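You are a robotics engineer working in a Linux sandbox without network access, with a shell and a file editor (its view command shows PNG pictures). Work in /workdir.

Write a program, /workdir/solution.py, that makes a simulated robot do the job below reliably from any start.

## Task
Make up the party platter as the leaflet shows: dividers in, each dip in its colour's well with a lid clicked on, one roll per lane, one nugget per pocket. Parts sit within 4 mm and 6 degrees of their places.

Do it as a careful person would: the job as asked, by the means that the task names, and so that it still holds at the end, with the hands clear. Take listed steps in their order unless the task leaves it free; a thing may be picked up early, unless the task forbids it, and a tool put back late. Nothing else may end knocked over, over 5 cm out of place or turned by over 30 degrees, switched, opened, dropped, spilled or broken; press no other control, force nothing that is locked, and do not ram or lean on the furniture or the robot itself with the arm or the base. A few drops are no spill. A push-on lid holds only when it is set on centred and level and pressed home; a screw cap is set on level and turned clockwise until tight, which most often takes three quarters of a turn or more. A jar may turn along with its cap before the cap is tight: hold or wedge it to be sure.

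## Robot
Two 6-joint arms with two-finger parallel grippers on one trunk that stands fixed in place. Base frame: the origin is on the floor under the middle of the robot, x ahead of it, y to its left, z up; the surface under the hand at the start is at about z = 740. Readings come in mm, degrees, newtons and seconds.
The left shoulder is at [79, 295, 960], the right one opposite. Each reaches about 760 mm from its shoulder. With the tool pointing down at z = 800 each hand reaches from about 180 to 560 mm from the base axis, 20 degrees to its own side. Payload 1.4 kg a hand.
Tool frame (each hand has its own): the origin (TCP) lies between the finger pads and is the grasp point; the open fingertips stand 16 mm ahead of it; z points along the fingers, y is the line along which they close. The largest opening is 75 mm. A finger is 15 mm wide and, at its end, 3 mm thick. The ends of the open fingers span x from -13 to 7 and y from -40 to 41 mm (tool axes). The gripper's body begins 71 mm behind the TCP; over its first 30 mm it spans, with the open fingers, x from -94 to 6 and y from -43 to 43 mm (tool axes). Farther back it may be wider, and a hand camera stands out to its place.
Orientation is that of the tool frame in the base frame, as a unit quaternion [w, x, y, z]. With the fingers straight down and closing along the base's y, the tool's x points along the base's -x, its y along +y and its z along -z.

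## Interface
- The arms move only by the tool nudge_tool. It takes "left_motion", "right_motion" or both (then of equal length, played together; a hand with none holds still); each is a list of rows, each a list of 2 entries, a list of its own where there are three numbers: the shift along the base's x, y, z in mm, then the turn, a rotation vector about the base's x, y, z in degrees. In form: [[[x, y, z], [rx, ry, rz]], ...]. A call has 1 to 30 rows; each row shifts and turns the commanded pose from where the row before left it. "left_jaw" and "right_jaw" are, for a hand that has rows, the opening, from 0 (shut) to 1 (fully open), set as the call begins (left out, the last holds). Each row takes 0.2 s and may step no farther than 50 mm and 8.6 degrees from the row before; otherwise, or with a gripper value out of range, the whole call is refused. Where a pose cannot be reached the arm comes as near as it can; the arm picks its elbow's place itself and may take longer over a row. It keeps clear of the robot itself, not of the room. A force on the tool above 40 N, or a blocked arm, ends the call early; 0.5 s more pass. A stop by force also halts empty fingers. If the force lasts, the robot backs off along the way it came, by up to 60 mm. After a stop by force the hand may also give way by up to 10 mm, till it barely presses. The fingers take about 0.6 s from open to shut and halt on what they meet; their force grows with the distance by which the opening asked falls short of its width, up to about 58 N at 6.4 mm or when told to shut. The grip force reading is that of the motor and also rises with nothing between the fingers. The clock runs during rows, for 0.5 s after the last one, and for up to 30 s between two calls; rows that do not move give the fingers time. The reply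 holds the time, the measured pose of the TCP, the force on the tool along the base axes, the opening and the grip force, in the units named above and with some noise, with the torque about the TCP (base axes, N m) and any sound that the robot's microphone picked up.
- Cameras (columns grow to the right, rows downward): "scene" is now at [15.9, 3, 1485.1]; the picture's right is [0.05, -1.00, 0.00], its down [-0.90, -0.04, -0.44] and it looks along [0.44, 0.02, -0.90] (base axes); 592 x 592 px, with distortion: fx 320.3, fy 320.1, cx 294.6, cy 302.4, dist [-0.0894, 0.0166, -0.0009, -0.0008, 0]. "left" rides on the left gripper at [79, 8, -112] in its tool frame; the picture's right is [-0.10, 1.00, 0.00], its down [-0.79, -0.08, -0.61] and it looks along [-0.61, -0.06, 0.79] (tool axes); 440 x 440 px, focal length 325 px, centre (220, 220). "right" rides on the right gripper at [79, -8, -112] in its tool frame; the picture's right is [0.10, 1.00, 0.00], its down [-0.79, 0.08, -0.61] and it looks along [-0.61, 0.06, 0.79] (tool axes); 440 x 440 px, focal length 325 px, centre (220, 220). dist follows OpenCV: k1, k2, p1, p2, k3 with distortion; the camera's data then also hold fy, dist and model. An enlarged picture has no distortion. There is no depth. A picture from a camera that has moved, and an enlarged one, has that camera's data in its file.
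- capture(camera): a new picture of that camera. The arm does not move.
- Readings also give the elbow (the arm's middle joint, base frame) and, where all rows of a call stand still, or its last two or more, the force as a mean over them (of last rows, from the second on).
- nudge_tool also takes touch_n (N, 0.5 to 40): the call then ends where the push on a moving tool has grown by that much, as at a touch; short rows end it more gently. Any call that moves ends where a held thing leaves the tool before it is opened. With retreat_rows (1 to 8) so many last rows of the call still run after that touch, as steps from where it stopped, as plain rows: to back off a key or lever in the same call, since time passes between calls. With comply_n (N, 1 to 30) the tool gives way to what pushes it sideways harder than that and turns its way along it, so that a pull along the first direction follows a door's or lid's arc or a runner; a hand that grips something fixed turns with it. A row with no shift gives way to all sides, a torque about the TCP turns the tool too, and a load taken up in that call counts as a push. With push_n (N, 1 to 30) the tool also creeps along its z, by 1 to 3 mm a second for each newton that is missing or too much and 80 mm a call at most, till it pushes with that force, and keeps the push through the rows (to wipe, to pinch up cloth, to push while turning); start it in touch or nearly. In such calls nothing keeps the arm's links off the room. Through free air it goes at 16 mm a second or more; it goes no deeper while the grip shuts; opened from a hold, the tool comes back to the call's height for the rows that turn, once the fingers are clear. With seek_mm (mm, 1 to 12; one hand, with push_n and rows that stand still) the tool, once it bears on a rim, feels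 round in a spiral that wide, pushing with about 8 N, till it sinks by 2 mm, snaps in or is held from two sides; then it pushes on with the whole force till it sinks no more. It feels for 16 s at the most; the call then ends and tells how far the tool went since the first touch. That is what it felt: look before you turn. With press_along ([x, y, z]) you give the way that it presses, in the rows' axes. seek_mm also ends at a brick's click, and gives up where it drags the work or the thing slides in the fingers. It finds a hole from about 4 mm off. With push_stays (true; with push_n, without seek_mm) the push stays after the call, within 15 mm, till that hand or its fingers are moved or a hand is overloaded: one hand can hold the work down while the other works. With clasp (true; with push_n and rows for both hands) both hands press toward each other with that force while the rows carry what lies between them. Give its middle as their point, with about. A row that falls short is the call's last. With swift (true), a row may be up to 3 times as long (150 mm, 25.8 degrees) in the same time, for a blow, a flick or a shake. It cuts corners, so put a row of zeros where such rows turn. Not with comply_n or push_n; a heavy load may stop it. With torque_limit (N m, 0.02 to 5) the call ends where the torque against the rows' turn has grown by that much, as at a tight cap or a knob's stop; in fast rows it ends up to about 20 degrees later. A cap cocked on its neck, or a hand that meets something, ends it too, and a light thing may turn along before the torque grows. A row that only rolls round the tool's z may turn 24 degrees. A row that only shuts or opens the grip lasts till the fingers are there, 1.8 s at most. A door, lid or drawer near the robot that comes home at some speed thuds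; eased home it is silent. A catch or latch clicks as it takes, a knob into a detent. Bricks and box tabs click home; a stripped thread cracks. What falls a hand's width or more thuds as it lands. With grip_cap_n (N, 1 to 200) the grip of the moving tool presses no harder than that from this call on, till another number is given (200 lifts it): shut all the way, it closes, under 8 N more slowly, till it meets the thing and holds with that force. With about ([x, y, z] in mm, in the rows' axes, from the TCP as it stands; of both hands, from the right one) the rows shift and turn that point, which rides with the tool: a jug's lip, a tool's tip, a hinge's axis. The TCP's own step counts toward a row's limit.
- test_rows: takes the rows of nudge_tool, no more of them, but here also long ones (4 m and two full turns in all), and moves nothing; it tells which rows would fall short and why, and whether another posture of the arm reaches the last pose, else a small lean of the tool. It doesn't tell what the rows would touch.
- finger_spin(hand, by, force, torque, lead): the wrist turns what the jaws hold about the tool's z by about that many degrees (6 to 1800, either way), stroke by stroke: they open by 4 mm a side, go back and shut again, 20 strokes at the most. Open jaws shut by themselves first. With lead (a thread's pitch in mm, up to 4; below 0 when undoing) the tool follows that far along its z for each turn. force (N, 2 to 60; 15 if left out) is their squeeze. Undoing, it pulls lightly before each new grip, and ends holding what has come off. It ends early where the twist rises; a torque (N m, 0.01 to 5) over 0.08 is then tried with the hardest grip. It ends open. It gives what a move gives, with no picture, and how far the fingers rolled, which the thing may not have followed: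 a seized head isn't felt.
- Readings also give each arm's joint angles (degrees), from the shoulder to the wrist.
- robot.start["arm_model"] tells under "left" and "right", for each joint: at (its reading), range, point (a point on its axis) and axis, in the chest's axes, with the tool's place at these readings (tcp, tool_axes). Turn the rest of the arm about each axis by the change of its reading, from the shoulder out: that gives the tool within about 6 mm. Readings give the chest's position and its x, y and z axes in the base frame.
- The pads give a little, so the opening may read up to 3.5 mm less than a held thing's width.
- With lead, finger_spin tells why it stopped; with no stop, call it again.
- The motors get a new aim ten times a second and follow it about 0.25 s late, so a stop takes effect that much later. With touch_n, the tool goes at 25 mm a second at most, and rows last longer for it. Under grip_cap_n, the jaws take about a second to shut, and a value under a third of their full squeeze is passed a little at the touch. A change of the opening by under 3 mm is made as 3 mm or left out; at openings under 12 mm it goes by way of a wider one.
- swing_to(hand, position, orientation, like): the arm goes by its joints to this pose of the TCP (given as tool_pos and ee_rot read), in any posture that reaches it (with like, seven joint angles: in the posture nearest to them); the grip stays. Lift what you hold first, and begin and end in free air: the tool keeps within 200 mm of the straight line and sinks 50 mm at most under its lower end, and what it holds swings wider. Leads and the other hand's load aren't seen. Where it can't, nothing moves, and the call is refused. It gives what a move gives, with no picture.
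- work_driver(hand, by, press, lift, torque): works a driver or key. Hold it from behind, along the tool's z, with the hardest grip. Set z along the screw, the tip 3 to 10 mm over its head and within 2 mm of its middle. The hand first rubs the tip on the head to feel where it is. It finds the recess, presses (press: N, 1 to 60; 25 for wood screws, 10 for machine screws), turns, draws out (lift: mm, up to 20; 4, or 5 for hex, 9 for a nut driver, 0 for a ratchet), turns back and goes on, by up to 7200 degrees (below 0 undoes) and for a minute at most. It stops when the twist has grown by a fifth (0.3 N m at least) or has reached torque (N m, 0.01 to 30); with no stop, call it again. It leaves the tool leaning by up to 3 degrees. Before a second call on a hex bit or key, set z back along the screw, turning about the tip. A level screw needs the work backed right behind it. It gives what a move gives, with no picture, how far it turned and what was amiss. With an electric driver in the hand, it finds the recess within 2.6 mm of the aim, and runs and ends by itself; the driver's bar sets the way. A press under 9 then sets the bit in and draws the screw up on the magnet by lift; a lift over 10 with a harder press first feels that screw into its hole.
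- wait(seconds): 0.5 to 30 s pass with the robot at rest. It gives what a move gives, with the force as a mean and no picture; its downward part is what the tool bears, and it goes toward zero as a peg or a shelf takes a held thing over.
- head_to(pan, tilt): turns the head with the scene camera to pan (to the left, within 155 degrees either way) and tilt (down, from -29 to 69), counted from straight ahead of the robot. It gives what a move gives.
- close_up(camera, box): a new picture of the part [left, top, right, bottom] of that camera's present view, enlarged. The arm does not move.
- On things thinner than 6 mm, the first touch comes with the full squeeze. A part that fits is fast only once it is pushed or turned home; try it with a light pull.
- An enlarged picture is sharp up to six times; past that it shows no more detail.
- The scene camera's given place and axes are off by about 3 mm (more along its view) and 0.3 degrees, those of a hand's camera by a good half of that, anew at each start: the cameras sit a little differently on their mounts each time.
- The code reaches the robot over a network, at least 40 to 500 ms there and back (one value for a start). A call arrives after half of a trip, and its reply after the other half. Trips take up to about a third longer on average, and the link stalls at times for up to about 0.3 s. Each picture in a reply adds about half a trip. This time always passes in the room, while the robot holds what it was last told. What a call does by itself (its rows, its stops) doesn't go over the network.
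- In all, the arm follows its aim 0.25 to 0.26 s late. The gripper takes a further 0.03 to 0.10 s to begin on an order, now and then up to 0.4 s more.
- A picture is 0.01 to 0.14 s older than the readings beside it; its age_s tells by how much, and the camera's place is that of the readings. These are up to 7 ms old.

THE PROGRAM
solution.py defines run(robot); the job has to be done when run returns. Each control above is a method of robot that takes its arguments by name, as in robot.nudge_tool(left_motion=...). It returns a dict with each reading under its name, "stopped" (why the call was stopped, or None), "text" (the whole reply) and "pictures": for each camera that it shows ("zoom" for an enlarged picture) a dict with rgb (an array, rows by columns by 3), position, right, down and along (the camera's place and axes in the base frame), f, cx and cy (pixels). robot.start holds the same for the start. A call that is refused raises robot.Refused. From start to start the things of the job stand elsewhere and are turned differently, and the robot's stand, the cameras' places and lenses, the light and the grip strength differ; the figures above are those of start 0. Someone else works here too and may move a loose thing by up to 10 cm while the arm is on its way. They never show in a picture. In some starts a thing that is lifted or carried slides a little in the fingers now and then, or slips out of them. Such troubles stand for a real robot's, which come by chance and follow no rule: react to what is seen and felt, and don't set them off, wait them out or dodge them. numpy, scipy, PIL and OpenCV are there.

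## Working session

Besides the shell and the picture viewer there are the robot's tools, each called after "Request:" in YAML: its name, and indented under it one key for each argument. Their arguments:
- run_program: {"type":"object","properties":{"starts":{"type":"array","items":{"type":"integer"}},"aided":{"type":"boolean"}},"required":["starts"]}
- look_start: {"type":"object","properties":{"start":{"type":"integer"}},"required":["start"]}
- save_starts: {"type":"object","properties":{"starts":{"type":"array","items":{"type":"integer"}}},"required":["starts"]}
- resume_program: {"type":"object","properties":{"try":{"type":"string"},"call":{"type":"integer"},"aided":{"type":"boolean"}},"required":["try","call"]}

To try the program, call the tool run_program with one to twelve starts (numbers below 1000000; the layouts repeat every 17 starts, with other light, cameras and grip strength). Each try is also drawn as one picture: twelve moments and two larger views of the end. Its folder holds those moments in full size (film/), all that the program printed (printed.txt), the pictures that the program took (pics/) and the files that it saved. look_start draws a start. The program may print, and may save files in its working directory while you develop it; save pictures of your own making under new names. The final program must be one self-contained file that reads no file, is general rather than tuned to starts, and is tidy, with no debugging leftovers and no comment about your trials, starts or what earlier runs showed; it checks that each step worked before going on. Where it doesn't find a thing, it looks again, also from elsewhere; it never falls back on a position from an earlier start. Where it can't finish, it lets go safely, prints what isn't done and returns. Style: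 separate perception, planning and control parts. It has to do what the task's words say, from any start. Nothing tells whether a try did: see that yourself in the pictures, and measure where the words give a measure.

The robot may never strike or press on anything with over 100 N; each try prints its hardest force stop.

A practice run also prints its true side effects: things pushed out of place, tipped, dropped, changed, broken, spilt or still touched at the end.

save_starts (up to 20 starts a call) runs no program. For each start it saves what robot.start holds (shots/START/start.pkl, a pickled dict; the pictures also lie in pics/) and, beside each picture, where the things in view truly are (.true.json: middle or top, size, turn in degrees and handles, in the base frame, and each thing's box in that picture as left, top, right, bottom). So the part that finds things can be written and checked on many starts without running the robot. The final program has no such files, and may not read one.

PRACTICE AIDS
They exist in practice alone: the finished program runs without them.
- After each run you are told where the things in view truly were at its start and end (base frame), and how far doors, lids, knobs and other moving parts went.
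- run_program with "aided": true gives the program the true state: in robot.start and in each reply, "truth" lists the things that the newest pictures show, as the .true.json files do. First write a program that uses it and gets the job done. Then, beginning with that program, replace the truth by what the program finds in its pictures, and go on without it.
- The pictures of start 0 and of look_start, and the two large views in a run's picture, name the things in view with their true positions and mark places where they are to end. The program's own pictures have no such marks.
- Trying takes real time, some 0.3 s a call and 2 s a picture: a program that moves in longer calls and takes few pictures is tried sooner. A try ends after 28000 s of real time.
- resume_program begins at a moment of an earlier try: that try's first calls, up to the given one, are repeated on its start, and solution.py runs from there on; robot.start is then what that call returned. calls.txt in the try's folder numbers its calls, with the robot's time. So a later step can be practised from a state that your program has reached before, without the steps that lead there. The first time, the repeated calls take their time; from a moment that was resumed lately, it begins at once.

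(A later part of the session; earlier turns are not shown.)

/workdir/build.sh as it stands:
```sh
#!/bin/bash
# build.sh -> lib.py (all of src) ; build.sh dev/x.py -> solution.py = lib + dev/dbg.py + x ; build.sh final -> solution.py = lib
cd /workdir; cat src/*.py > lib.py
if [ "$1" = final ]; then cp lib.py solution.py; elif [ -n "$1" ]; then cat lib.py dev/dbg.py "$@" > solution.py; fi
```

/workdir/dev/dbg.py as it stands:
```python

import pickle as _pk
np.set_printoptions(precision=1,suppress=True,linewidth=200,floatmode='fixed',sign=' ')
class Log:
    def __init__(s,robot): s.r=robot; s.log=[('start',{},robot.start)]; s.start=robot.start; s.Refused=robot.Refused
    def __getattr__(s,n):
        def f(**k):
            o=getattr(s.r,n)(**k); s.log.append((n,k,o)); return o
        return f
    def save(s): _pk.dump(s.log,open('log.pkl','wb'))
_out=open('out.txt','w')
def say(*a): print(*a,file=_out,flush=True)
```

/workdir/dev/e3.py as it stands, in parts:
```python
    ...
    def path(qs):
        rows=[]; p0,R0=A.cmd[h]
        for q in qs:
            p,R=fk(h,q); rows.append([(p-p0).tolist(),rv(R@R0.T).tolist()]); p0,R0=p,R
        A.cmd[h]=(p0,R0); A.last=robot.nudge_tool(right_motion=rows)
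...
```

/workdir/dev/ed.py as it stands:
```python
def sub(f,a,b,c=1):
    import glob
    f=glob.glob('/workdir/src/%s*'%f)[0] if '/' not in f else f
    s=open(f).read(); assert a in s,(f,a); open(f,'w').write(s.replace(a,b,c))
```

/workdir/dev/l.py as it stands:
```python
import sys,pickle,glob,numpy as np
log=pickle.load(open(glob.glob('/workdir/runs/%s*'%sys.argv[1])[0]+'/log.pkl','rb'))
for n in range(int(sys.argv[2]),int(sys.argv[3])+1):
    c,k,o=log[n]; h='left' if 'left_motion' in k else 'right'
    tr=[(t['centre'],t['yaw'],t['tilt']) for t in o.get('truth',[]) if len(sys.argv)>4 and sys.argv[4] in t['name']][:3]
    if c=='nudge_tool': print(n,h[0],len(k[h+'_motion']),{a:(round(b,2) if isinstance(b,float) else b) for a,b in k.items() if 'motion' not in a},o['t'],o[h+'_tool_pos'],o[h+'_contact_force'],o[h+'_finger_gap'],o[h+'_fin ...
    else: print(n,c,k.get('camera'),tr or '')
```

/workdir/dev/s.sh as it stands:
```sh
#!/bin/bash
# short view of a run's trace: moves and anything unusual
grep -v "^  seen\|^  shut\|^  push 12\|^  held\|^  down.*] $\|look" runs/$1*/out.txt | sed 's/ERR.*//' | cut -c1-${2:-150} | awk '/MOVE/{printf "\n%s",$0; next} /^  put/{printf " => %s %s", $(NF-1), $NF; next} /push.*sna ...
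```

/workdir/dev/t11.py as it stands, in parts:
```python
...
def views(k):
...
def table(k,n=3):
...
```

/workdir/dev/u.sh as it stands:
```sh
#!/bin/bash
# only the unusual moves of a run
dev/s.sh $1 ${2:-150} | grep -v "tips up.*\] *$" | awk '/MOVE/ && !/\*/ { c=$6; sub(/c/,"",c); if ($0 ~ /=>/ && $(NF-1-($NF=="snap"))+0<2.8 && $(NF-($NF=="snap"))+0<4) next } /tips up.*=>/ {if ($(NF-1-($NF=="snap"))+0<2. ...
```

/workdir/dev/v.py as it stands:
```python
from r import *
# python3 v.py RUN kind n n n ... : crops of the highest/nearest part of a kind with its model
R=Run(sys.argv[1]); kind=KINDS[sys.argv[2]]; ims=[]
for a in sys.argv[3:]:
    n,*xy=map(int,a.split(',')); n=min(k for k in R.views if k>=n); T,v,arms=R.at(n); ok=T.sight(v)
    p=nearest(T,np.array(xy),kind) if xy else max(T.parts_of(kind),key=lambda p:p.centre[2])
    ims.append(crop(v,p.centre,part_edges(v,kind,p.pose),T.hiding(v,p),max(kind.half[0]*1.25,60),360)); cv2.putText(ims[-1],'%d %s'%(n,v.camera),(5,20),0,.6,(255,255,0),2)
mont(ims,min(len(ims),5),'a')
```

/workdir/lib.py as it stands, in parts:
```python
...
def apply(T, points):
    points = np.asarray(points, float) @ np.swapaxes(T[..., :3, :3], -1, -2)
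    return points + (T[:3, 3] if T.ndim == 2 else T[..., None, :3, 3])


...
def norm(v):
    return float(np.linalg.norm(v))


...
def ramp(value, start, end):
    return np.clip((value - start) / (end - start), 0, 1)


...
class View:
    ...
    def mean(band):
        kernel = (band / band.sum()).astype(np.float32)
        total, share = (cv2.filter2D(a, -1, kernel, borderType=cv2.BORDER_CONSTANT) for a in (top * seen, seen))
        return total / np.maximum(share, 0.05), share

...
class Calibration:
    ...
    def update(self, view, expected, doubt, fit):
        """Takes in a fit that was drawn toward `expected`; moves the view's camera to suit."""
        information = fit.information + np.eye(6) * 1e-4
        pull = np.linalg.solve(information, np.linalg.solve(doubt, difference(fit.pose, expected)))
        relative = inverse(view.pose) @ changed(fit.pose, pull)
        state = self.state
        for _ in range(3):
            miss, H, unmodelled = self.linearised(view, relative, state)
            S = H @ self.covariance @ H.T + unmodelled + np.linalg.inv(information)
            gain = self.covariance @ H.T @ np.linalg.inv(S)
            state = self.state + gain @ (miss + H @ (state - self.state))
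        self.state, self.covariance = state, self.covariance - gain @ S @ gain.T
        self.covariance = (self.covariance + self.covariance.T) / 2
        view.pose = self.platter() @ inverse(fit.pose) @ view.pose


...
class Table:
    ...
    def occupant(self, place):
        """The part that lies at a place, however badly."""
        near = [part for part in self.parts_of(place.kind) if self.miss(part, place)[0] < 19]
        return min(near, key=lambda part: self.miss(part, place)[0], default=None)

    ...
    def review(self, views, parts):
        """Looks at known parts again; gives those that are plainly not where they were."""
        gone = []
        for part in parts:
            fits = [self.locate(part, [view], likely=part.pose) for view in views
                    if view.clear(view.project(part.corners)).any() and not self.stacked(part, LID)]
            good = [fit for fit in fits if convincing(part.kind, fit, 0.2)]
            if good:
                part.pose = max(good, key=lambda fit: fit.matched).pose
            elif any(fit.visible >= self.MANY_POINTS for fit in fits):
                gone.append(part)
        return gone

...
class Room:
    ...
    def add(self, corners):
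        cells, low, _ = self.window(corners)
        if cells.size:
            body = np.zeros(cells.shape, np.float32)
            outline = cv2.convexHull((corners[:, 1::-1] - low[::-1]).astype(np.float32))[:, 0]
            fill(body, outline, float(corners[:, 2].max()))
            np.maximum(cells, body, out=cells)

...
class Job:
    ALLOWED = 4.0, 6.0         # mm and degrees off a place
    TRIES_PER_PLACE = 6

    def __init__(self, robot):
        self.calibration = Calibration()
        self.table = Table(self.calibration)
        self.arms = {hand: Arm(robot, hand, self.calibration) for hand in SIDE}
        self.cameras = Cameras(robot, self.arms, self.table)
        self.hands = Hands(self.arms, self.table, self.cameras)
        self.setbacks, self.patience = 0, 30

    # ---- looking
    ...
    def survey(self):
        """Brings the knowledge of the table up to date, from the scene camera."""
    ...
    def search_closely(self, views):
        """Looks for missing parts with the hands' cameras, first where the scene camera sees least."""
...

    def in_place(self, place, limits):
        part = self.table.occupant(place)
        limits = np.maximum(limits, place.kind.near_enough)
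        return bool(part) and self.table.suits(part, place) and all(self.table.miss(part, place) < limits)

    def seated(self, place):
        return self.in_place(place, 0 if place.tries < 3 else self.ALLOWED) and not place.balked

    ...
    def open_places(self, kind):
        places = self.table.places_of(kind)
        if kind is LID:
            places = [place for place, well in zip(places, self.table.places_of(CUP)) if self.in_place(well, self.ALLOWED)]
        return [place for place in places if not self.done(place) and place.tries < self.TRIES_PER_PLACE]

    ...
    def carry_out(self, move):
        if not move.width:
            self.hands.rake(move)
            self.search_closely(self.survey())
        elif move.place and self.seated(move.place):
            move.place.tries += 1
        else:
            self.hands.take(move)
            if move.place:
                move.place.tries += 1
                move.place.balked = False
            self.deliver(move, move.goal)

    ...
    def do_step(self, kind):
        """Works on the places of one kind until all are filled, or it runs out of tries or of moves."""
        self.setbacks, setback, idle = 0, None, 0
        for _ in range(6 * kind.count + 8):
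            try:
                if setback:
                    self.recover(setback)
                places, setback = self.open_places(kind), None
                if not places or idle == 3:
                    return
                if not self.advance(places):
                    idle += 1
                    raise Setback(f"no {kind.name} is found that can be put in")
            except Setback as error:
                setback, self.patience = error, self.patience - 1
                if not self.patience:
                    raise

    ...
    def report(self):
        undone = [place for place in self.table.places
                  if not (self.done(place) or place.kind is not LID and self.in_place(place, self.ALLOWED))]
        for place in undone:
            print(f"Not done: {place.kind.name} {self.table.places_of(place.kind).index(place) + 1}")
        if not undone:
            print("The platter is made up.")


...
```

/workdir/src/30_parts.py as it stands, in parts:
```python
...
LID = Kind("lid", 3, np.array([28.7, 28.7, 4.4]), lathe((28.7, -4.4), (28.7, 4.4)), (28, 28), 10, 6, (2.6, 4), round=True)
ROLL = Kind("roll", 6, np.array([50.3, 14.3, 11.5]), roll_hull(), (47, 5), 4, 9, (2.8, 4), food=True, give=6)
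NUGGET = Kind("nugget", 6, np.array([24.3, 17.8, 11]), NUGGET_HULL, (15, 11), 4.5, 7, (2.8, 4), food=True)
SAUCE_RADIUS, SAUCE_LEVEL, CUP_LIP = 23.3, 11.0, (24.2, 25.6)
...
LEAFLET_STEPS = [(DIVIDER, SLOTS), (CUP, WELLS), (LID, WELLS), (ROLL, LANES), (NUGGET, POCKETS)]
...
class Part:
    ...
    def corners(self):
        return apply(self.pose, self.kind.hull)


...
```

```bash
cd /workdir; cat > tmp/e1.py <<'E'
import sys; sys.path[:0]=['dev']
from ed import *
sub('30','4, 9, (2.8, 4), food','4, 9, (2.5, 4.2), food')
sub('30','4.5, 7, (2.8, 4), food','4.5, 7, (2.5, 4.2), food')
sub('60','''        """Looks at known parts again; gives those that are plainly not where they were."""
''','''        """Looks at known parts again; gives those that are plainly not where they were.

        A hand's camera sees them at a slant, so small changes count only in the scene camera's views.
        """
''')
sub('60','''            if good:
                part.pose = max(good, key=lambda fit: fit.matched).pose
''','''            if good:
                pose = max(good, key=lambda fit: fit.matched).pose
                if views[0].camera == "scene" or abs(apply(pose, part.kind.hull).mean(0) - part.corners.mean(0)).max() > 3:
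                    part.pose = pose
'''.replace("abs(apply(pose, part.kind.hull).mean(0) - part.corners.mean(0)).max() > 3","norm(pose[:3, 3] - part.centre) > 3"))
sub('90','''    def in_place(self, place, limits):
        part = self.table.occupant(place)
        limits = np.maximum(limits, place.kind.near_enough)
''','''    def in_place(self, place, leniency=1.0):
        """Whether a place holds its part: with a good margin at no leniency, just within the allowance at full."""
        part = self.table.occupant(place)
        limits = place.kind.near_enough + leniency * np.maximum(self.ALLOWED - place.kind.near_enough, 0)
''')
sub('90','''    ALLOWED = 4.0, 6.0         # mm and degrees off a place''','''    ALLOWED = np.array([4.0, 6.0])     # mm and degrees off a place''')
sub('90','self.in_place(place, 0 if place.tries < 3 else self.ALLOWED)','self.in_place(place, ramp(place.tries, 2, 5))')
sub('90','self.in_place(well, self.ALLOWED)','self.in_place(well)')
sub('90','self.in_place(place, self.ALLOWED))]','self.in_place(place))]')
sub('90','''        elif move.place and self.seated(move.place):
''','''        elif move.place and self.seated(move.place) and not move.part.kind.food:
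''')
sub('90','''                places, setback = self.open_places(kind), None
                if not places or idle == 3:
''','''                elif not self.open_places(kind):
                    self.survey()
                places, setback = self.open_places(kind), None
                if not places or idle == 3:
''')
sub('90','''        for _ in range(3):
            for kind, _ in LEAFLET_STEPS:
                self.do_step(kind)
            self.search_closely(self.survey())
            if not any(self.open_places(kind) for kind, _ in LEAFLET_STEPS):
                break
''','''        for _ in range(3):
            for kind, _ in LEAFLET_STEPS:
                if self.open_places(kind):
                    self.do_step(kind)
''')
E
python3 tmp/e1.py; ./build.sh; grep -n "def ramp" -A3 src/10*; dev/u.sh 026_start1 125 | grep -v "=>" | head -50
```

```text
134:def ramp(value, start, end):
135-    return np.clip((value - start) / (end - start), 0, 1)
136-
137-

#32 survey [2, 3, 3, 6, 6]
ready [2, 3, 3, 6, 6] platter [408.3 -14.3   0.0] offsets [-1.8  2.4 -0.0] [ 1.6 -1.1  5.4]
#97 t218 MOVE r dip(340,-239)->(486,-14) c0.6 y-75 t-5 l0 a0 g50/66/60
#101 SETBACK the dip is not where it was (7, 70)
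  gone #105 [('dip', array([ 340.0, -239.8,  764.0]))]
#105 survey [2, 3, 3, 6, 6]
#217 t485 MOVE r lid(353,-314)->(408,-14) c0.5 y-60 t0 l0 a0 g56/72/62
#374 t832 MOVE l roll(464,89)->(467,91) c3.7 y180 t0 l0 a0 g28/33/33
#376 t836 MOVE l roll(513,378)->(348,91) c1.0 y180 t0 l0 a0 g28/43/33
#402 t889 MOVE l roll(593,433)->(309,91) c4.6 y0 t20 l0 a-18 g28/43/33
#429 t951 MOVE l roll(345,91)->(348,91) c3.5 y180 t0 l0 a0 g28/33/33
#455 t588 MOVE r nugget(285,236)->(487,-149) c4.5 y180 t36 l0 a0 g35/51/45
#561 t1194 MOVE r nugget(326,-150)->(330,-150) c1.7 y180 t0 l0 a0 g35/45/45
#565 t1265 MOVE l nugget(545,242)->(486,-92) c4.9 y180 t36 l0 a0 g35/51/45
#620 t1397 MOVE l nugget(749,224)->(692,241)* c5.5 y15 t15 l-56 a0 g0/0/0
#642 survey [2, 3, 3, 6, 6]
#666 t1518 MOVE r nugget(409,-150)->(408,-150) c1.7 y0 t0 l0 a0 g35/45/45
#692 t1568 MOVE r nugget(483,-152)->(486,-149) c3.5 y0 t0 l0 a0 g35/41/45
#694 t1467 MOVE l nugget(711,232)->(654,251)* c0.9 y-165 t0 l51 a0 g0/0/0
#714 survey [2, 3, 3, 6, 6]
#770 survey [2, 3, 3, 6, 6]
#770 t1763 MOVE l roll(464,90)->(467,92) c4.2 y180 t0 l0 a15 g28/33/33
#772 t1771 MOVE l roll(504,89)->(506,92) c4.1 y0 t-10 l0 a2 g28/33/33
#775 t1782 MOVE l roll(307,89)->(309,91) c5.0 y0 t0 l0 a0 g28/33/33
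#778 t1792 MOVE l roll(306,89)->(309,91) c4.2 y0 t0 l-6 a0 g28/33/33
#784 survey [2, 3, 3, 6, 6]
#784 t1803 MOVE l roll(307,89)->(309,91) c5.7 y0 t0 l-6 a14 g28/33/33
#790 survey [2, 3, 3, 6, 6]
END #790 t 1819.2 [('d', 0.9, 0.0), ('d', 1.5, 0.0), ('d', 1.9, 1.8), ('d', 1.8, 1.2), ('d', 2.0, 0.2), ('l', 0.9, 0.6), ('l'
platter [408.0 -14.0   0.1]
real 877 s
```

```bash
cd /workdir; cat > tmp/e1.py <<'E'
import sys; sys.path[:0]=['dev']
from ed import *
sub('90','''        return self.in_place(place, ramp(place.tries, 2, 5)) and not place.balked
''','''        """Less margin will do after some tries, and once the job has gone on to a later step."""
        leniency = max(ramp(place.tries, 2, 5), 0.7 * (place.kind in self.steps_behind))
        return self.in_place(place, leniency) and not place.balked
''')
sub('90','''        self.setbacks, self.patience = 0, 30
''','''        self.steps_behind, self.setbacks, self.patience = set(), 0, 30
''')
sub('90','''                    self.do_step(kind)
''','''                    self.do_step(kind)
                self.steps_behind.add(kind)
''')
E
python3 tmp/e1.py; ./build.sh dev/trace.py && python3 -c "import solution"
```

```text
(no output)
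```

Request:
run_program:
  starts: [27,20,21,23,24,26,28,19,34,32]
  aided: true

```text
start 27: the program ran to its end; ended at 2112 s after 897 calls; force stops 0; side effects: none; picture: runs/027_start27/film.png
truly, at the start (base frame, mm): party platter middle [450.0, 34.0, 755.0], turned -90.0 degrees; platter divider middle [433.0, -354.0, 767.0], turned -90.0 degrees; platter divider middle [433.0, -400.0, 767.0], turned -90.0 degrees; golden spring roll middle [300.0, 401.0, 760.0], turned -87.0 degrees; golden spring roll middle [358.0, 407.0, 760.0], turned -92.0 degrees; golden spring roll middle [416.0, 401.0, 760.0], turned -89.0 degrees; golden spring roll middle [474.0, 407.0, 760.0], turned -93.0 degrees; golden spring roll middle [532.0, 401.0, 760.0], turned -88.0 degrees; golden nugget middle [286.0, 274.0, 759.0], turned -74.0 degrees; golden nugget middle [358.0, 278.0, 759.0], turned -96.0 degrees; golden nugget middle [416.0, 270.0, 759.0], turned 92.0 degrees; golden nugget middle [474.0, 278.0, 759.0], turned -87.0 degrees; golden nugget middle [632.0, 368.0, 754.0], turned -92.0 degrees; golden nugget middle [630.0, 299.0, 756.0], turned 89.0 degrees; chilli dip cup middle [423.0, -200.0, 764.0], turned -90.0 degrees; mustard dip cup middle [518.0, -199.0, 764.0], turned -90.0 degrees
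truly, at the end (base frame, mm): party platter middle [450.0, 34.0, 755.0], turned -90.0 degrees; platter divider middle [450.0, -8.0, 765.0], turned -90.0 degrees; platter divider middle [450.0, 76.0, 765.0], turned -90.0 degrees; golden spring roll middle [468.0, 141.0, 758.0], turned -91.0 degrees; golden spring roll middle [509.0, 139.0, 758.0], turned -91.0 degrees; golden spring roll middle [548.0, 139.0, 758.0], turned -90.0 degrees; golden spring roll middle [390.0, 142.0, 758.0], turned -91.0 degrees; golden spring roll middle [429.0, 141.0, 758.0], turned -90.0 degrees; golden spring roll middle [352.0, 140.0, 758.0], turned 89.0 degrees; golden nugget middle [530.0, -102.0, 757.0], turned -176.0 degrees; golden nugget middle [374.0, -101.0, 757.0], turned -178.0 degrees; golden nugget middle [530.0, -45.0, 757.0], turned 177.0 degrees; golden nugget middle [450.0, -103.0, 757.0], turned -2.0 degrees; golden nugget middle [374.0, -45.0, 757.0], turned -179.0 degrees; golden nugget middle [450.0, -43.0, 757.0], turned -179.0 degrees; chilli dip cup middle [372.0, 33.0, 762.0], turned -90.0 degrees
The platter is made up.

start 20: the program ran to its end; ended at 1778 s after 845 calls; force stops 0; side effects: none; picture: runs/027_start20/film.png
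truly, at the start (base frame, mm): party platter middle [365.0, -75.0, 755.0], turned -91.0 degrees; platter divider middle [327.0, -462.0, 767.0], turned -91.0 degrees; platter divider middle [326.0, -508.0, 767.0], turned -91.0 degrees; golden spring roll middle [200.0, 301.0, 760.0], turned -87.0 degrees; golden spring roll middle [258.0, 307.0, 760.0], turned -92.0 degrees; golden spring roll middle [316.0, 301.0, 760.0], turned -89.0 degrees; golden spring roll middle [374.0, 307.0, 760.0], turned -93.0 degrees; golden spring roll middle [432.0, 301.0, 760.0], turned -88.0 degrees; golden spring roll middle [490.0, 307.0, 760.0], turned -91.0 degrees; golden nugget middle [200.0, 170.0, 759.0], turned -85.0 degrees; golden nugget middle [258.0, 178.0, 759.0], turned -96.0 degrees; golden nugget middle [316.0, 170.0, 759.0], turned 92.0 degrees; golden nugget middle [388.0, 147.0, 759.0], turned -63.0 degrees; golden nugget middle [617.0, 183.0, 751.0], turned 11.0 degrees; golden nugget middle [479.0, 198.0, 759.0], turned 156.0 degrees; chilli dip cup middle [353.0, -317.0, 764.0], turned -93.0 degrees
truly, at the end (base frame, mm): party platter middle [365.0, -75.0, 755.0], turned -91.0 degrees; platter divider middle [365.0, -117.0, 765.0], turned -91.0 degrees; platter divider middle [365.0, -33.0, 765.0], turned -91.0 degrees; golden spring roll middle [266.0, 31.0, 758.0], turned -91.0 degrees; golden spring roll middle [386.0, 31.0, 758.0], turned -91.0 degrees; golden spring roll middle [427.0, 30.0, 758.0], turned -89.0 degrees; golden spring roll middle [346.0, 31.0, 758.0], turned -91.0 degrees; golden spring roll middle [306.0, 34.0, 758.0], turned -92.0 degrees; golden spring roll middle [465.0, 30.0, 758.0], turned -91.0 degrees; golden nugget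 middle [287.0, -153.0, 757.0], turned -178.0 degrees; golden nugget middle [443.0, -211.0, 757.0], turned -179.0 degrees; golden nugget middle [362.0, -213.0, 757.0], turned 0.0 degrees; golden nugget middle [286.0, -212.0, 757.0], turned -1.0 degrees; golden nugget middle [363.0, -154.0, 757.0], turned -4.0 degrees; golden nugget middle [441.0, -155.0, 757.0], turned -2.0 degrees; chilli dip cup middle [287.0, -75.0, 762.0], turned -93.0 degrees
The platter is made up.

start 21: the program ran to its end; ended at 1741 s after 824 calls; force stops 0; side effects: none; picture: runs/027_start21/film.png
truly, at the start (base frame, mm): party platter middle [317.0, 20.0, 755.0], turned -88.0 degrees; platter divider middle [339.0, -377.0, 767.0], turned -89.0 degrees; platter divider middle [340.0, -423.0, 767.0], turned -89.0 degrees; golden spring roll middle [189.0, 436.0, 760.0], turned -85.0 degrees; golden spring roll middle [246.0, 444.0, 760.0], turned -90.0 degrees; golden spring roll middle [305.0, 440.0, 760.0], turned -87.0 degrees; golden spring roll middle [362.0, 448.0, 760.0], turned -91.0 degrees; golden spring roll middle [421.0, 443.0, 760.0], turned -86.0 degrees; golden spring roll middle [531.0, 478.0, 756.0], turned 137.0 degrees; golden nugget middle [193.0, 305.0, 759.0], turned -83.0 degrees; golden nugget middle [251.0, 315.0, 759.0], turned -94.0 degrees; golden nugget middle [309.0, 309.0, 759.0], turned 94.0 degrees; golden nugget middle [367.0, 319.0, 759.0], turned -85.0 degrees; golden nugget middle [425.0, 313.0, 759.0], turned 88.0 degrees; golden nugget middle [479.0, 354.0, 759.0], turned 97.0 degrees; chilli dip cup middle [327.0, -223.0, 764.0], turned -89.0 degrees
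truly, at the end (base frame, mm): party platter middle [317.0, 20.0, 755.0], turned -88.0 degrees; platter divider middle [315.0, 62.0, 765.0], turned -88.0 degrees; platter divider middle [318.0, -22.0, 765.0], turned -88.0 degrees; golden spring roll middle [215.0, 122.0, 758.0], turned -87.0 degrees; golden spring roll middle [333.0, 127.0, 758.0], turned -88.0 degrees; golden spring roll middle [374.0, 128.0, 758.0], turned -88.0 degrees; golden spring roll middle [294.0, 123.0, 758.0], turned -87.0 degrees; golden spring roll middle [410.0, 131.0, 758.0], turned -88.0 degrees; golden spring roll middle [252.0, 124.0, 758.0], turned 91.0 degrees; golden nugget middle [242.0, -62.0, 757.0], turned 0.0 degrees; golden nugget middle [321.0, -115.0, 757.0], turned -175.0 degrees; golden nugget middle [398.0, -55.0, 757.0], turned -177.0 degrees; golden nugget middle [320.0, -59.0, 757.0], turned 1.0 degrees; golden nugget middle [244.0, -120.0, 757.0], turned 1.0 degrees; golden nugget middle [400.0, -112.0, 757.0], turned -176.0 degrees; chilli dip cup middle [238.0, 16.0, 762.0], turned -89.0 degrees
The platter is made up.

start 23: the program ran to its end; ended at 1790 s after 835 calls; force stops 0; side effects: none; picture: runs/027_start23/film.png
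truly, at the start (base frame, mm): party platter middle [347.0, 46.0, 755.0], turned -93.0 degrees; platter divider middle [338.0, -362.0, 767.0], turned -86.0 degrees; platter divider middle [342.0, -408.0, 767.0], turned -86.0 degrees; golden spring roll middle [183.0, 421.0, 760.0], turned -85.0 degrees; golden spring roll middle [241.0, 428.0, 760.0], turned -90.0 degrees; golden spring roll middle [299.0, 424.0, 760.0], turned -87.0 degrees; golden spring roll middle [357.0, 432.0, 760.0], turned -91.0 degrees; golden spring roll middle [415.0, 428.0, 760.0], turned -86.0 degrees; golden spring roll middle [509.0, 462.0, 759.0], turned -33.0 degrees; golden nugget middle [187.0, 332.0, 759.0], turned -88.0 degrees; golden nugget middle [183.0, 269.0, 759.0], turned 169.0 degrees; golden nugget middle [302.0, 270.0, 759.0], turned 177.0 degrees; golden nugget middle [346.0, 340.0, 759.0], turned -175.0 degrees; golden nugget middle [419.0, 297.0, 759.0], turned 88.0 degrees; golden nugget middle [632.0, 260.0, 751.0], turned -89.0 degrees; chilli dip cup middle [317.0, -210.0, 764.0], turned -86.0 degrees
truly, at the end (base frame, mm): party platter middle [347.0, 46.0, 755.0], turned -93.0 degrees; platter divider middle [344.0, 4.0, 765.0], turned -93.0 degrees; platter divider middle [349.0, 88.0, 765.0], turned -93.0 degrees; golden spring roll middle [254.0, 157.0, 758.0], turned -94.0 degrees; golden spring roll middle [335.0, 152.0, 758.0], turned -94.0 degrees; golden spring roll middle [371.0, 153.0, 758.0], turned -94.0 degrees; golden spring roll middle [451.0, 146.0, 758.0], turned -93.0 degrees; golden spring roll middle [412.0, 150.0, 758.0], turned -93.0 degrees; golden spring roll middle [294.0, 155.0, 758.0], turned -94.0 degrees; golden nugget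 middle [264.0, -30.0, 757.0], turned 177.0 degrees; golden nugget middle [421.0, -36.0, 757.0], turned 178.0 degrees; golden nugget middle [340.0, -89.0, 757.0], turned 178.0 degrees; golden nugget middle [417.0, -94.0, 757.0], turned 177.0 degrees; golden nugget middle [262.0, -85.0, 757.0], turned 178.0 degrees; golden nugget middle [344.0, -31.0, 757.0], turned -5.0 degrees; chilli dip cup middle [269.0, 49.0, 762.0], turned -89.0 degrees
The platter is made up.

start 24: the program ran to its end; ended at 1883 s after 896 calls; force stops 0; side effects: party roll1 broken; picture: runs/027_start24/film.png
truly, at the start (base frame, mm): party platter middle [463.0, -53.0, 755.0], turned -91.0 degrees; platter divider middle [445.0, -443.0, 767.0], turned -90.0 degrees; platter divider middle [445.0, -489.0, 767.0], turned -90.0 degrees; golden spring roll middle [293.0, 340.0, 760.0], turned -88.0 degrees; golden spring roll middle [351.0, 346.0, 760.0], turned -93.0 degrees; golden spring roll middle [409.0, 339.0, 760.0], turned -90.0 degrees; golden spring roll middle [467.0, 344.0, 760.0], turned -94.0 degrees; golden spring roll middle [539.0, 376.0, 760.0], turned 96.0 degrees; golden nugget middle [292.0, 209.0, 759.0], turned -86.0 degrees; golden nugget middle [350.0, 217.0, 759.0], turned -97.0 degrees; golden nugget middle [408.0, 208.0, 759.0], turned 91.0 degrees; golden nugget middle [468.0, 200.0, 759.0], turned 89.0 degrees; golden nugget middle [524.0, 207.0, 759.0], turned 85.0 degrees; golden nugget middle [598.0, 230.0, 759.0], turned 11.0 degrees; chilli dip cup middle [435.0, -289.0, 764.0], turned -90.0 degrees; plum dip cup middle [340.0, -289.0, 764.0], turned -90.0 degrees
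truly, at the end (base frame, mm): party platter middle [463.0, -53.0, 755.0], turned -91.0 degrees; platter divider middle [462.0, -95.0, 765.0], turned -91.0 degrees; platter divider middle [463.0, -11.0, 765.0], turned -91.0 degrees; golden spring roll middle [445.0, 54.0, 758.0], turned -91.0 degrees; golden spring roll middle [564.0, 50.0, 757.0], turned -90.0 degrees; golden spring roll middle [525.0, 50.0, 758.0], turned -92.0 degrees; golden spring roll middle [485.0, 52.0, 758.0], turned -90.0 degrees; golden spring roll middle [405.0, 54.0, 758.0], turned 87.0 degrees; golden spring roll middle [367.0, 57.0, 758.0], turned 87.0 degrees; golden nugget middle [539.0, -190.0, 757.0], turned -180.0 degrees; golden nugget middle [459.0, -188.0, 757.0], turned -177.0 degrees; golden nugget middle [382.0, -188.0, 757.0], turned -180.0 degrees; golden nugget middle [541.0, -133.0, 757.0], turned 0.0 degrees; golden nugget middle [462.0, -131.0, 757.0], turned -4.0 degrees; golden nugget middle [383.0, -129.0, 757.0], turned -1.0 degrees; chilli dip cup middle [385.0, -52.0, 762.0], turned -92.0 degrees
The platter is made up.

start 26: the program ran to its end; ended at 1658 s after 767 calls; force stops 0; side effects: none; picture: runs/027_start26/film.png
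truly, at the start (base frame, mm): party platter middle [400.0, -16.0, 755.0], turned -90.0 degrees; platter divider middle [389.0, -405.0, 767.0], turned -88.0 degrees; platter divider middle [391.0, -451.0, 767.0], turned -88.0 degrees; golden spring roll middle [299.0, 443.0, 752.0], turned -1.0 degrees; golden spring roll middle [304.0, 357.0, 760.0], turned -92.0 degrees; golden spring roll middle [362.0, 351.0, 760.0], turned -89.0 degrees; golden spring roll middle [420.0, 357.0, 760.0], turned -93.0 degrees; golden spring roll middle [478.0, 351.0, 760.0], turned -88.0 degrees; golden spring roll middle [536.0, 357.0, 760.0], turned -91.0 degrees; golden nugget middle [237.0, 309.0, 759.0], turned 138.0 degrees; golden nugget middle [294.0, 236.0, 759.0], turned -1.0 degrees; golden nugget middle [362.0, 220.0, 759.0], turned 92.0 degrees; golden nugget middle [420.0, 228.0, 759.0], turned -87.0 degrees; golden nugget middle [564.0, 242.0, 759.0], turned -162.0 degrees; golden nugget middle [768.0, 246.0, 751.0], turned 137.0 degrees; chilli dip cup middle [373.0, -252.0, 764.0], turned -88.0 degrees
truly, at the end (base frame, mm): party platter middle [400.0, -16.0, 755.0], turned -90.0 degrees; platter divider middle [400.0, 26.0, 765.0], turned -90.0 degrees; platter divider middle [401.0, -58.0, 765.0], turned -90.0 degrees; golden spring roll middle [300.0, 91.0, 758.0], turned -91.0 degrees; golden spring roll middle [419.0, 90.0, 758.0], turned -90.0 degrees; golden spring roll middle [499.0, 89.0, 758.0], turned -91.0 degrees; golden spring roll middle [340.0, 90.0, 758.0], turned -92.0 degrees; golden spring roll middle [381.0, 89.0, 758.0], turned -91.0 degrees; golden spring roll middle [460.0, 90.0, 758.0], turned -90.0 degrees; golden nugget middle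 [400.0, -94.0, 757.0], turned 1.0 degrees; golden nugget middle [480.0, -95.0, 757.0], turned -2.0 degrees; golden nugget middle [478.0, -152.0, 757.0], turned -1.0 degrees; golden nugget middle [323.0, -151.0, 757.0], turned 2.0 degrees; golden nugget middle [402.0, -153.0, 757.0], turned 179.0 degrees; golden nugget middle [322.0, -95.0, 757.0], turned 180.0 degrees; chilli dip cup middle [322.0, -17.0, 762.0], turned -88.0 degrees
The platter is made up.

start 28: the program ran to its end; ended at 1929 s after 876 calls; force stops 0; side effects: none; picture: runs/027_start28/film.png
truly, at the start (base frame, mm): party platter middle [384.0, -8.0, 755.0], turned -89.0 degrees; platter divider middle [393.0, -404.0, 767.0], turned -90.0 degrees; platter divider middle [393.0, -450.0, 767.0], turned -90.0 degrees; golden spring roll middle [229.0, 432.0, 760.0], turned -102.0 degrees; golden spring roll middle [301.0, 379.0, 760.0], turned -94.0 degrees; golden spring roll middle [361.0, 333.0, 760.0], turned -88.0 degrees; golden spring roll middle [416.0, 375.0, 760.0], turned -95.0 degrees; golden spring roll middle [474.0, 367.0, 760.0], turned -90.0 degrees; golden spring roll middle [532.0, 370.0, 760.0], turned -93.0 degrees; golden nugget middle [226.0, 218.0, 759.0], turned -81.0 degrees; golden nugget middle [225.0, 299.0, 759.0], turned 108.0 degrees; golden nugget middle [354.0, 240.0, 759.0], turned 90.0 degrees; golden nugget middle [412.0, 246.0, 759.0], turned -89.0 degrees; golden nugget middle [525.0, 243.0, 759.0], turned -63.0 degrees; golden nugget middle [702.0, 308.0, 751.0], turned -4.0 degrees; chilli dip cup middle [344.0, -248.0, 764.0], turned 55.0 degrees
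truly, at the end (base frame, mm): party platter middle [384.0, -8.0, 755.0], turned -89.0 degrees; platter divider middle [384.0, 34.0, 765.0], turned -89.0 degrees; platter divider middle [385.0, -50.0, 765.0], turned -89.0 degrees; golden spring roll middle [283.0, 96.0, 758.0], turned 91.0 degrees; golden spring roll middle [322.0, 97.0, 758.0], turned -91.0 degrees; golden spring roll middle [478.0, 101.0, 758.0], turned -90.0 degrees; golden spring roll middle [362.0, 98.0, 758.0], turned -88.0 degrees; golden spring roll middle [441.0, 99.0, 758.0], turned -89.0 degrees; golden spring roll middle [401.0, 98.0, 758.0], turned -90.0 degrees; golden nugget middle [466.0, -144.0, 757.0], turned 179.0 degrees; golden nugget middle [384.0, -87.0, 757.0], turned 0.0 degrees; golden nugget middle [465.0, -84.0, 757.0], turned -177.0 degrees; golden nugget middle [311.0, -145.0, 757.0], turned -176.0 degrees; golden nugget middle [387.0, -145.0, 757.0], turned -1.0 degrees; golden nugget middle [307.0, -89.0, 757.0], turned -179.0 degrees; chilli dip cup middle [306.0, -10.0, 762.0], turned 55.0 degrees
The platter is made up.

start 19: the program ran to its end; ended at 1723 s after 725 calls; force stops 0; side effects: none; picture: runs/027_start19/film.png
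truly, at the start (base frame, mm): party platter middle [350.0, 34.0, 755.0], turned -90.0 degrees; platter divider middle [345.0, -343.0, 767.0], turned -90.0 degrees; platter divider middle [345.0, -389.0, 767.0], turned -90.0 degrees; golden spring roll middle [200.0, 401.0, 760.0], turned -87.0 degrees; golden spring roll middle [258.0, 407.0, 760.0], turned -92.0 degrees; golden spring roll middle [316.0, 401.0, 760.0], turned -89.0 degrees; golden spring roll middle [374.0, 407.0, 760.0], turned -93.0 degrees; golden spring roll middle [434.0, 466.0, 760.0], turned -78.0 degrees; golden spring roll middle [494.0, 471.0, 760.0], turned -86.0 degrees; golden nugget middle [200.0, 270.0, 759.0], turned -85.0 degrees; golden nugget middle [258.0, 278.0, 759.0], turned -96.0 degrees; golden nugget middle [316.0, 270.0, 759.0], turned 92.0 degrees; golden nugget middle [374.0, 278.0, 759.0], turned -87.0 degrees; golden nugget middle [462.0, 269.0, 759.0], turned 19.0 degrees; golden nugget middle [628.0, 313.0, 751.0], turned 85.0 degrees; chilli dip cup middle [335.0, -189.0, 764.0], turned -90.0 degrees
truly, at the end (base frame, mm): party platter middle [350.0, 34.0, 755.0], turned -90.0 degrees; platter divider middle [350.0, -8.0, 765.0], turned -90.0 degrees; platter divider middle [349.0, 76.0, 765.0], turned -90.0 degrees; golden spring roll middle [251.0, 139.0, 758.0], turned 89.0 degrees; golden spring roll middle [289.0, 141.0, 758.0], turned -91.0 degrees; golden spring roll middle [448.0, 140.0, 758.0], turned -91.0 degrees; golden spring roll middle [369.0, 141.0, 758.0], turned -91.0 degrees; golden spring roll middle [330.0, 141.0, 758.0], turned -90.0 degrees; golden spring roll middle [409.0, 139.0, 758.0], turned -90.0 degrees; golden nugget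 middle [349.0, -45.0, 757.0], turned 180.0 degrees; golden nugget middle [350.0, -103.0, 757.0], turned 180.0 degrees; golden nugget middle [428.0, -43.0, 757.0], turned -178.0 degrees; golden nugget middle [271.0, -103.0, 757.0], turned -1.0 degrees; golden nugget middle [429.0, -102.0, 757.0], turned -2.0 degrees; golden nugget middle [272.0, -44.0, 757.0], turned -3.0 degrees; chilli dip cup middle [272.0, 34.0, 762.0], turned -89.0 degrees
The platter is made up.

start 34: the program ran to its end; ended at 2042 s after 958 calls; force stops 0; side effects: none; picture: runs/027_start34/film.png
truly, at the start (base frame, mm): party platter middle [350.0, -16.0, 755.0], turned -90.0 degrees; platter divider middle [345.0, -393.0, 767.0], turned -90.0 degrees; platter divider middle [345.0, -439.0, 767.0], turned -90.0 degrees; golden spring roll middle [178.0, 400.0, 760.0], turned 90.0 degrees; golden spring roll middle [239.0, 393.0, 760.0], turned 90.0 degrees; golden spring roll middle [316.0, 351.0, 760.0], turned -89.0 degrees; golden spring roll middle [374.0, 357.0, 760.0], turned -93.0 degrees; golden spring roll middle [432.0, 351.0, 760.0], turned -88.0 degrees; golden spring roll middle [490.0, 357.0, 760.0], turned -91.0 degrees; golden nugget middle [217.0, 282.0, 759.0], turned -3.0 degrees; golden nugget middle [254.0, 195.0, 759.0], turned -100.0 degrees; golden nugget middle [316.0, 220.0, 759.0], turned 92.0 degrees; golden nugget middle [374.0, 228.0, 759.0], turned -87.0 degrees; golden nugget middle [626.0, 237.0, 751.0], turned -133.0 degrees; golden nugget middle [490.0, 228.0, 759.0], turned -94.0 degrees; chilli dip cup middle [335.0, -239.0, 764.0], turned -90.0 degrees
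truly, at the end (base frame, mm): party platter middle [350.0, -16.0, 755.0], turned -90.0 degrees; platter divider middle [350.0, -58.0, 765.0], turned -90.0 degrees; platter divider middle [351.0, 26.0, 765.0], turned -90.0 degrees; golden spring roll middle [251.0, 89.0, 758.0], turned 89.0 degrees; golden spring roll middle [291.0, 90.0, 758.0], turned 91.0 degrees; golden spring roll middle [409.0, 92.0, 758.0], turned -91.0 degrees; golden spring roll middle [330.0, 91.0, 758.0], turned -90.0 degrees; golden spring roll middle [369.0, 90.0, 758.0], turned -90.0 degrees; golden spring roll middle [450.0, 90.0, 758.0], turned -89.0 degrees; golden nugget middle [348.0, -94.0, 757.0], turned 179.0 degrees; golden nugget middle [428.0, -154.0, 757.0], turned 180.0 degrees; golden nugget middle [272.0, -152.0, 757.0], turned -177.0 degrees; golden nugget middle [429.0, -94.0, 757.0], turned -1.0 degrees; golden nugget middle [273.0, -95.0, 757.0], turned -180.0 degrees; golden nugget middle [350.0, -152.0, 757.0], turned -177.0 degrees; chilli dip cup middle [272.0, -17.0, 762.0], turned -90.0 degrees
The platter is made up.

start 32: the program ran to its end; ended at 1849 s after 906 calls; force stops 0; side effects: none; picture: runs/027_start32/film.png
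truly, at the start (base frame, mm): party platter middle [450.0, -66.0, 755.0], turned -90.0 degrees; platter divider middle [430.0, -460.0, 767.0], turned -88.0 degrees; platter divider middle [432.0, -506.0, 767.0], turned -88.0 degrees; golden spring roll middle [300.0, 301.0, 760.0], turned -87.0 degrees; golden spring roll middle [358.0, 307.0, 760.0], turned -92.0 degrees; golden spring roll middle [416.0, 301.0, 760.0], turned -89.0 degrees; golden spring roll middle [474.0, 307.0, 760.0], turned -93.0 degrees; golden spring roll middle [532.0, 301.0, 760.0], turned -88.0 degrees; golden spring roll middle [590.0, 307.0, 760.0], turned -91.0 degrees; golden nugget middle [296.0, 156.0, 759.0], turned -96.0 degrees; golden nugget middle [358.0, 178.0, 759.0], turned -96.0 degrees; golden nugget middle [416.0, 170.0, 759.0], turned 92.0 degrees; golden nugget middle [474.0, 178.0, 759.0], turned -87.0 degrees; golden nugget middle [554.0, 203.0, 759.0], turned -66.0 degrees; golden nugget middle [683.0, 249.0, 751.0], turned -34.0 degrees; chilli dip cup middle [413.0, -306.0, 764.0], turned -88.0 degrees
truly, at the end (base frame, mm): party platter middle [450.0, -66.0, 755.0], turned -90.0 degrees; platter divider middle [450.0, -24.0, 765.0], turned -90.0 degrees; platter divider middle [450.0, -108.0, 765.0], turned -90.0 degrees; golden spring roll middle [391.0, 42.0, 758.0], turned -91.0 degrees; golden spring roll middle [509.0, 40.0, 758.0], turned -90.0 degrees; golden spring roll middle [549.0, 39.0, 758.0], turned -92.0 degrees; golden spring roll middle [430.0, 40.0, 758.0], turned -91.0 degrees; golden spring roll middle [469.0, 40.0, 758.0], turned -89.0 degrees; golden spring roll middle [351.0, 41.0, 758.0], turned -91.0 degrees; golden nugget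 middle [529.0, -203.0, 757.0], turned -180.0 degrees; golden nugget middle [451.0, -201.0, 757.0], turned -177.0 degrees; golden nugget middle [374.0, -202.0, 757.0], turned -1.0 degrees; golden nugget middle [530.0, -143.0, 757.0], turned -179.0 degrees; golden nugget middle [374.0, -143.0, 757.0], turned -1.0 degrees; golden nugget middle [452.0, -144.0, 757.0], turned -3.0 degrees; chilli dip cup middle [373.0, -66.0, 762.0], turned -89.0 degrees
The platter is made up.
```

```bash
cd /workdir; grep -n "MOVE . roll" runs/027_start24/out.txt | cut -c1-110; awk '/MOVE . roll/{p=1} /MOVE . nugget/{p=0} p' runs/027_start24/out.txt | grep -v "seen\|MOVE" | cut -c1-130 | head -44
```

```text
73:#310 t642 MOVE l roll(351,343)->(564,49) c3.5 y0 t-20 l-6 a4 g28/43/33
80:#335 t693 MOVE l roll(409,337)->(524,50) c2.4 y0 t-10 l0 a2 g28/43/33
87:#360 t744 MOVE l roll(467,343)->(485,51) c1.7 y180 t10 l0 a1 g28/43/37
94:#385 t798 MOVE l roll(293,338)->(445,52) c1.0 y180 t0 l0 a0 g28/43/33
101:#411 t851 MOVE l roll(538,374)->(406,53) c1.4 y180 t0 l0 a0 g28/43/33
109:#436 t901 MOVE l roll(625,331)->(366,54) c6.8 y180 t40 l0 a22 g28/43/33
117:#462 t955 MOVE l roll(366,45)->(366,53) c3.5 y180 t0 l0 a0 g28/33/33
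125:#490 t1006 MOVE l roll(562,47)->(563,49) c10.1 y180 t30 l6 a22 g28/33/33
  down #320 8 miss [-0.5  0.2  0.8 -0.0  0.3 -0.1] 
  shut 23.6 5.0
  held #324 [-2.6 -0.5  2.2  0.2  1.8 -1.2] ('roll', 76, 82) platter (52, 55) ERR [-0.3  0.9 -4.3] yaw 1 tilt 2
  down #332 8 miss [-0.4  0.2  0.8  0.1  0.3 -0.1] 
  put #335 (120, 125) [-1.4 -1.0 -0.2] [ 1.7  1.5] ERR [-0.4  0.6 -0.7] yaw 0 tilt 0
  down #345 8 miss [-0.4  0.6  0.4  0.0 -0.1  0.0] 
  shut 23.6 4.8
  held #349 [-2.1  0.6  2.2 -0.1  2.3 -1.1] ('roll', 77, 82) platter (53, 55) ERR [-0.7  1.0 -3.0] yaw 2 tilt 1
  down #357 8 miss [ 0.3 -0.5  0.5  0.2  0.0 -0.0] 
  put #360 (103, 124) [ 1.2  0.2 -0.2] [ 1.2  0.3] ERR [ 0.8  0.8 -0.7] yaw 1 tilt 0
  down #371 8 miss [ 0.9  0.1  0.0 -0.0 -0.1  0.1] 
  shut 22.4 7.1
  held #375 [-2.8 -0.7 -0.6 -0.1  0.3  1.1] ('roll', 48, 48) platter (85, 88) ERR [ 0.2 -1.6 -0.3] yaw -1 tilt 0
  down #382 7 miss [-0.6  0.3  0.2 -0.0  0.1  0.1] 
  put #385 (90, 117) [ 0.5 -1.7 -0.1] [ 1.8  3.3] ERR [ 0.6 -2.5 -0.6] yaw 0 tilt 2
  down #395 8 miss [ 0.8 -0.8  0.5  0.1 -0.1 -0.0] 
  shut 23.6 5.1
  held #400 [-2.6  0.3 -0.9 -0.1 -0.0  0.1] ('roll', 61, 68) platter (49, 51) ERR [-0.2 -1.6 -1.1] yaw 1 tilt 2
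  down #408 8 miss [-0.0  0.6  0.7  0.1  0.2  0.2] 
  put #411 (87, 121) [-0.4 -1.1 -0.2] [ 1.2  3.6] ERR [ 0.3 -2.9 -0.7] yaw 1 tilt 2
  down #421 8 miss [-0.6  0.2 -0.2  0.0  0.3 -0.0] 
  shut 22.6 6.5
  held #425 [-3.1  0.8 -0.4 -0.2  0.1 -0.9] ('roll', 52, 55) platter (18, 58) ERR [ 1.6 -1.9  0.1] yaw 2 tilt 5
  down #432 7 miss [ 0.1  0.5  0.5  0.1  0.1  0.2] 
  tips up #433 [-0.2  0.1  0.1]
  put #436 (97, 121) [-1.2 -2.1 -0.2] [ 2.5  2.4] ERR [ 0.0 -2.9 -0.7] yaw 1 tilt 0
  down #446 8 miss [ 0.0  0.4  0.2  0.0 -0.1  0.1] 
  shut 21.9 6.3
  held #450 [ 2.8  1.3  0.4 -0.2  0.2  1.1] ('roll', 39, 47) platter (47, 47) ERR [ 0.9  1.9 -1.5] yaw -1 tilt 2
  down #458 8 miss [ 0.2 -0.6  1.3 -0.0 -0.3  0.3] 
  tips up #459 [ 0.2 -0.4  0.6]
  put #462 (75, 87) [ 0.1 -8.3  0.1] [ 8.3  2.2] ERR [-0.5 -4.5 -0.4] yaw 1 tilt 2
  down #472 8 miss [ 0.4  0.1 -0.0 -0.1 -0.3  0.2] 
  shut 21.8 5.7
  held #476 [-1.1 -0.0  0.0 -0.0  0.4 -1.6] ('roll', 70, 73) platter (49, 53) ERR [ 1.0 -3.2 -0.4] yaw 2 tilt 4
  down #483 7 miss [ 0.1 -0.0  0.8 -0.0 -0.1 -0.0] 
  put #486 (102, 121) [ 0.1  0.4 -0.3] [ 0.4  3.6] ERR [-0.4 -2.9 -0.8] yaw -0 tilt 2
#490 survey [2, 3, 3, 6, 6]
  down #500 7 miss [ 0.7 -0.4 -0.1 -0.2 -0.1  0.1] 
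  shut 17.9 5.7
  held #504 [ 2.6 -0.2 -0.4  0.2 -1.6  1.1] ('roll', 46, 50) platter (52, 58) ERR [-0.5 -0.4  0.0] yaw -0 tilt 4
  down #511 7 miss [ 0.4 -0.6  0.4  0.0 -0.1  0.0] 
  put #514 (110, 110) [-0.1 -1.7 -0.0] [ 1.7  1.7] ERR [-0.3 -2.1  0.5] yaw -0 tilt 3
#519 survey [2, 3, 3, 6, 6]
```

```bash
cd /workdir; python3 dev/l.py 027_start24 494 514 | cut -c1-150; python3 dev/l.py 027_start24 319 323 | cut -c1-150;  python3 dev/l.py 027_start24 330 334 | cut -c1-150; cd dev; python3 v.py 027_start24 roll 335,563,49 487,563,49 493,563,49 504 514,563,49
```

```text
494 l 7 {} 1017.7 [557.9, 68.8, 806.5] [-2.1, 1.3, 0.7] 33.7 0.0   
495 l 7 {} 1019.6 [557.6, 67.6, 797.0] [0.9, 0.4, 0.5] 33.7 0.1   
496 l 4 {} 1021.0 [557.9, 68.2, 796.5] [-0.7, -0.5, -1.8] 33.7 0.0   
497 l 4 {} 1022.4 [557.9, 68.1, 794.8] [2.6, -1.0, -0.5] 33.7 0.0   
498 l 8 {} 1024.6 [557.4, 69.4, 786.9] [-1.1, 1.2, 0.6] 33.7 0.0   
499 l 7 {} 1026.6 [559.2, 68.2, 776.9] [-3.7, 0.4, 0.2] 33.7 0.0   
500 l 3 {} 1027.8 [560.2, 68.0, 775.3] [1.2, 0.1, 0.3] 33.7 0.0   
501 l 9 {'grip_cap_n': 4, 'left_jaw': 0.0} 1031.3 [559.7, 68.1, 775.4] [3.3, -0.7, 1.2] 17.9 5.7   
502 l 13 {} 1034.5 [553.0, 70.8, 824.7] [-0.5, 0.2, -2.0] 17.9 5.9   
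503 l 10 {} 1037.2 [553.9, 74.5, 830.5] [3.3, -1.3, -1.2] 17.9 6.4   
504 capture left 
505 l 9 {} 1039.8 [558.4, 73.0, 801.5] [-3.0, 1.7, -0.5] 17.9 6.3   
506 l 7 {} 1041.8 [557.3, 71.6, 793.4] [-3.4, 0.6, 0.3] 17.9 6.3   
507 l 4 {} 1043.2 [558.8, 71.5, 788.9] [0.9, -0.5, -0.3] 17.9 6.2   
508 l 3 {} 1044.3 [558.8, 71.7, 787.9] [1.3, -0.6, 0.4] 17.9 5.8   
509 l 7 {} 1046.3 [559.0, 72.2, 781.3] [-2.3, 0.0, 0.3] 17.9 5.6   
510 l 3 {} 1047.5 [559.1, 71.9, 776.9] [-3.9, 1.1, -0.3] 17.9 6.2   
511 l 3 {} 1048.7 [560.3, 71.2, 776.1] [0.9, -0.1, -0.5] 17.9 5.9   
512 l 6 {'left_jaw': 0.44} 1050.7 [561.2, 71.0, 777.5] [-2.8, 0.8, 0.7] 33.0 0.0   
513 l 17 {} 1054.7 [554.2, 72.8, 830.8] [2.5, -0.1, -0.4] 33.0 0.0   
514 capture left 
319 l 4 {} 661.7 [352.8, 350.7, 778.6] [-1.0, -0.6, 0.5] 42.5 0.1   
320 l 3 {} 662.9 [353.6, 351.1, 777.5] [-1.0, 0.1, -0.6] 42.5 0.1   
321 l 9 {'grip_cap_n': 4, 'left_jaw': 0.0} 666.2 [354.8, 351.2, 776.7] [1.0, 0.9, 0.7] 23.6 5.0   
322 l 12 {} 669.2 [347.8, 349.1, 829.0] [0.3, -1.5, -1.0] 23.6 5.8   
323 l 25 {} 674.9 [559.5, 61.7, 827.6] [-3.2, 0.6, -0.4] 23.6 5.4   
330 l 6 {} 685.0 [562.4, 55.9, 787.0] [0.8, -0.9, -0.2] 23.6 5.3   
331 l 5 {} 686.6 [564.5, 56.0, 785.2] [-3.8, 0.7, -0.1] 23.6 4.9   
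332 l 4 {} 687.9 [564.3, 55.9, 782.3] [-2.9, 0.8, 0.1] 23.6 4.7   
333 l 6 {'left_jaw': 0.45} 689.9 [565.1, 55.6, 779.9] [-0.1, 0.6, -0.4] 33.7 0.1   
334 l 16 {} 693.7 [559.3, 57.2, 834.8] [-1.4, -0.1, -1.0] 33.7 0.0   
```

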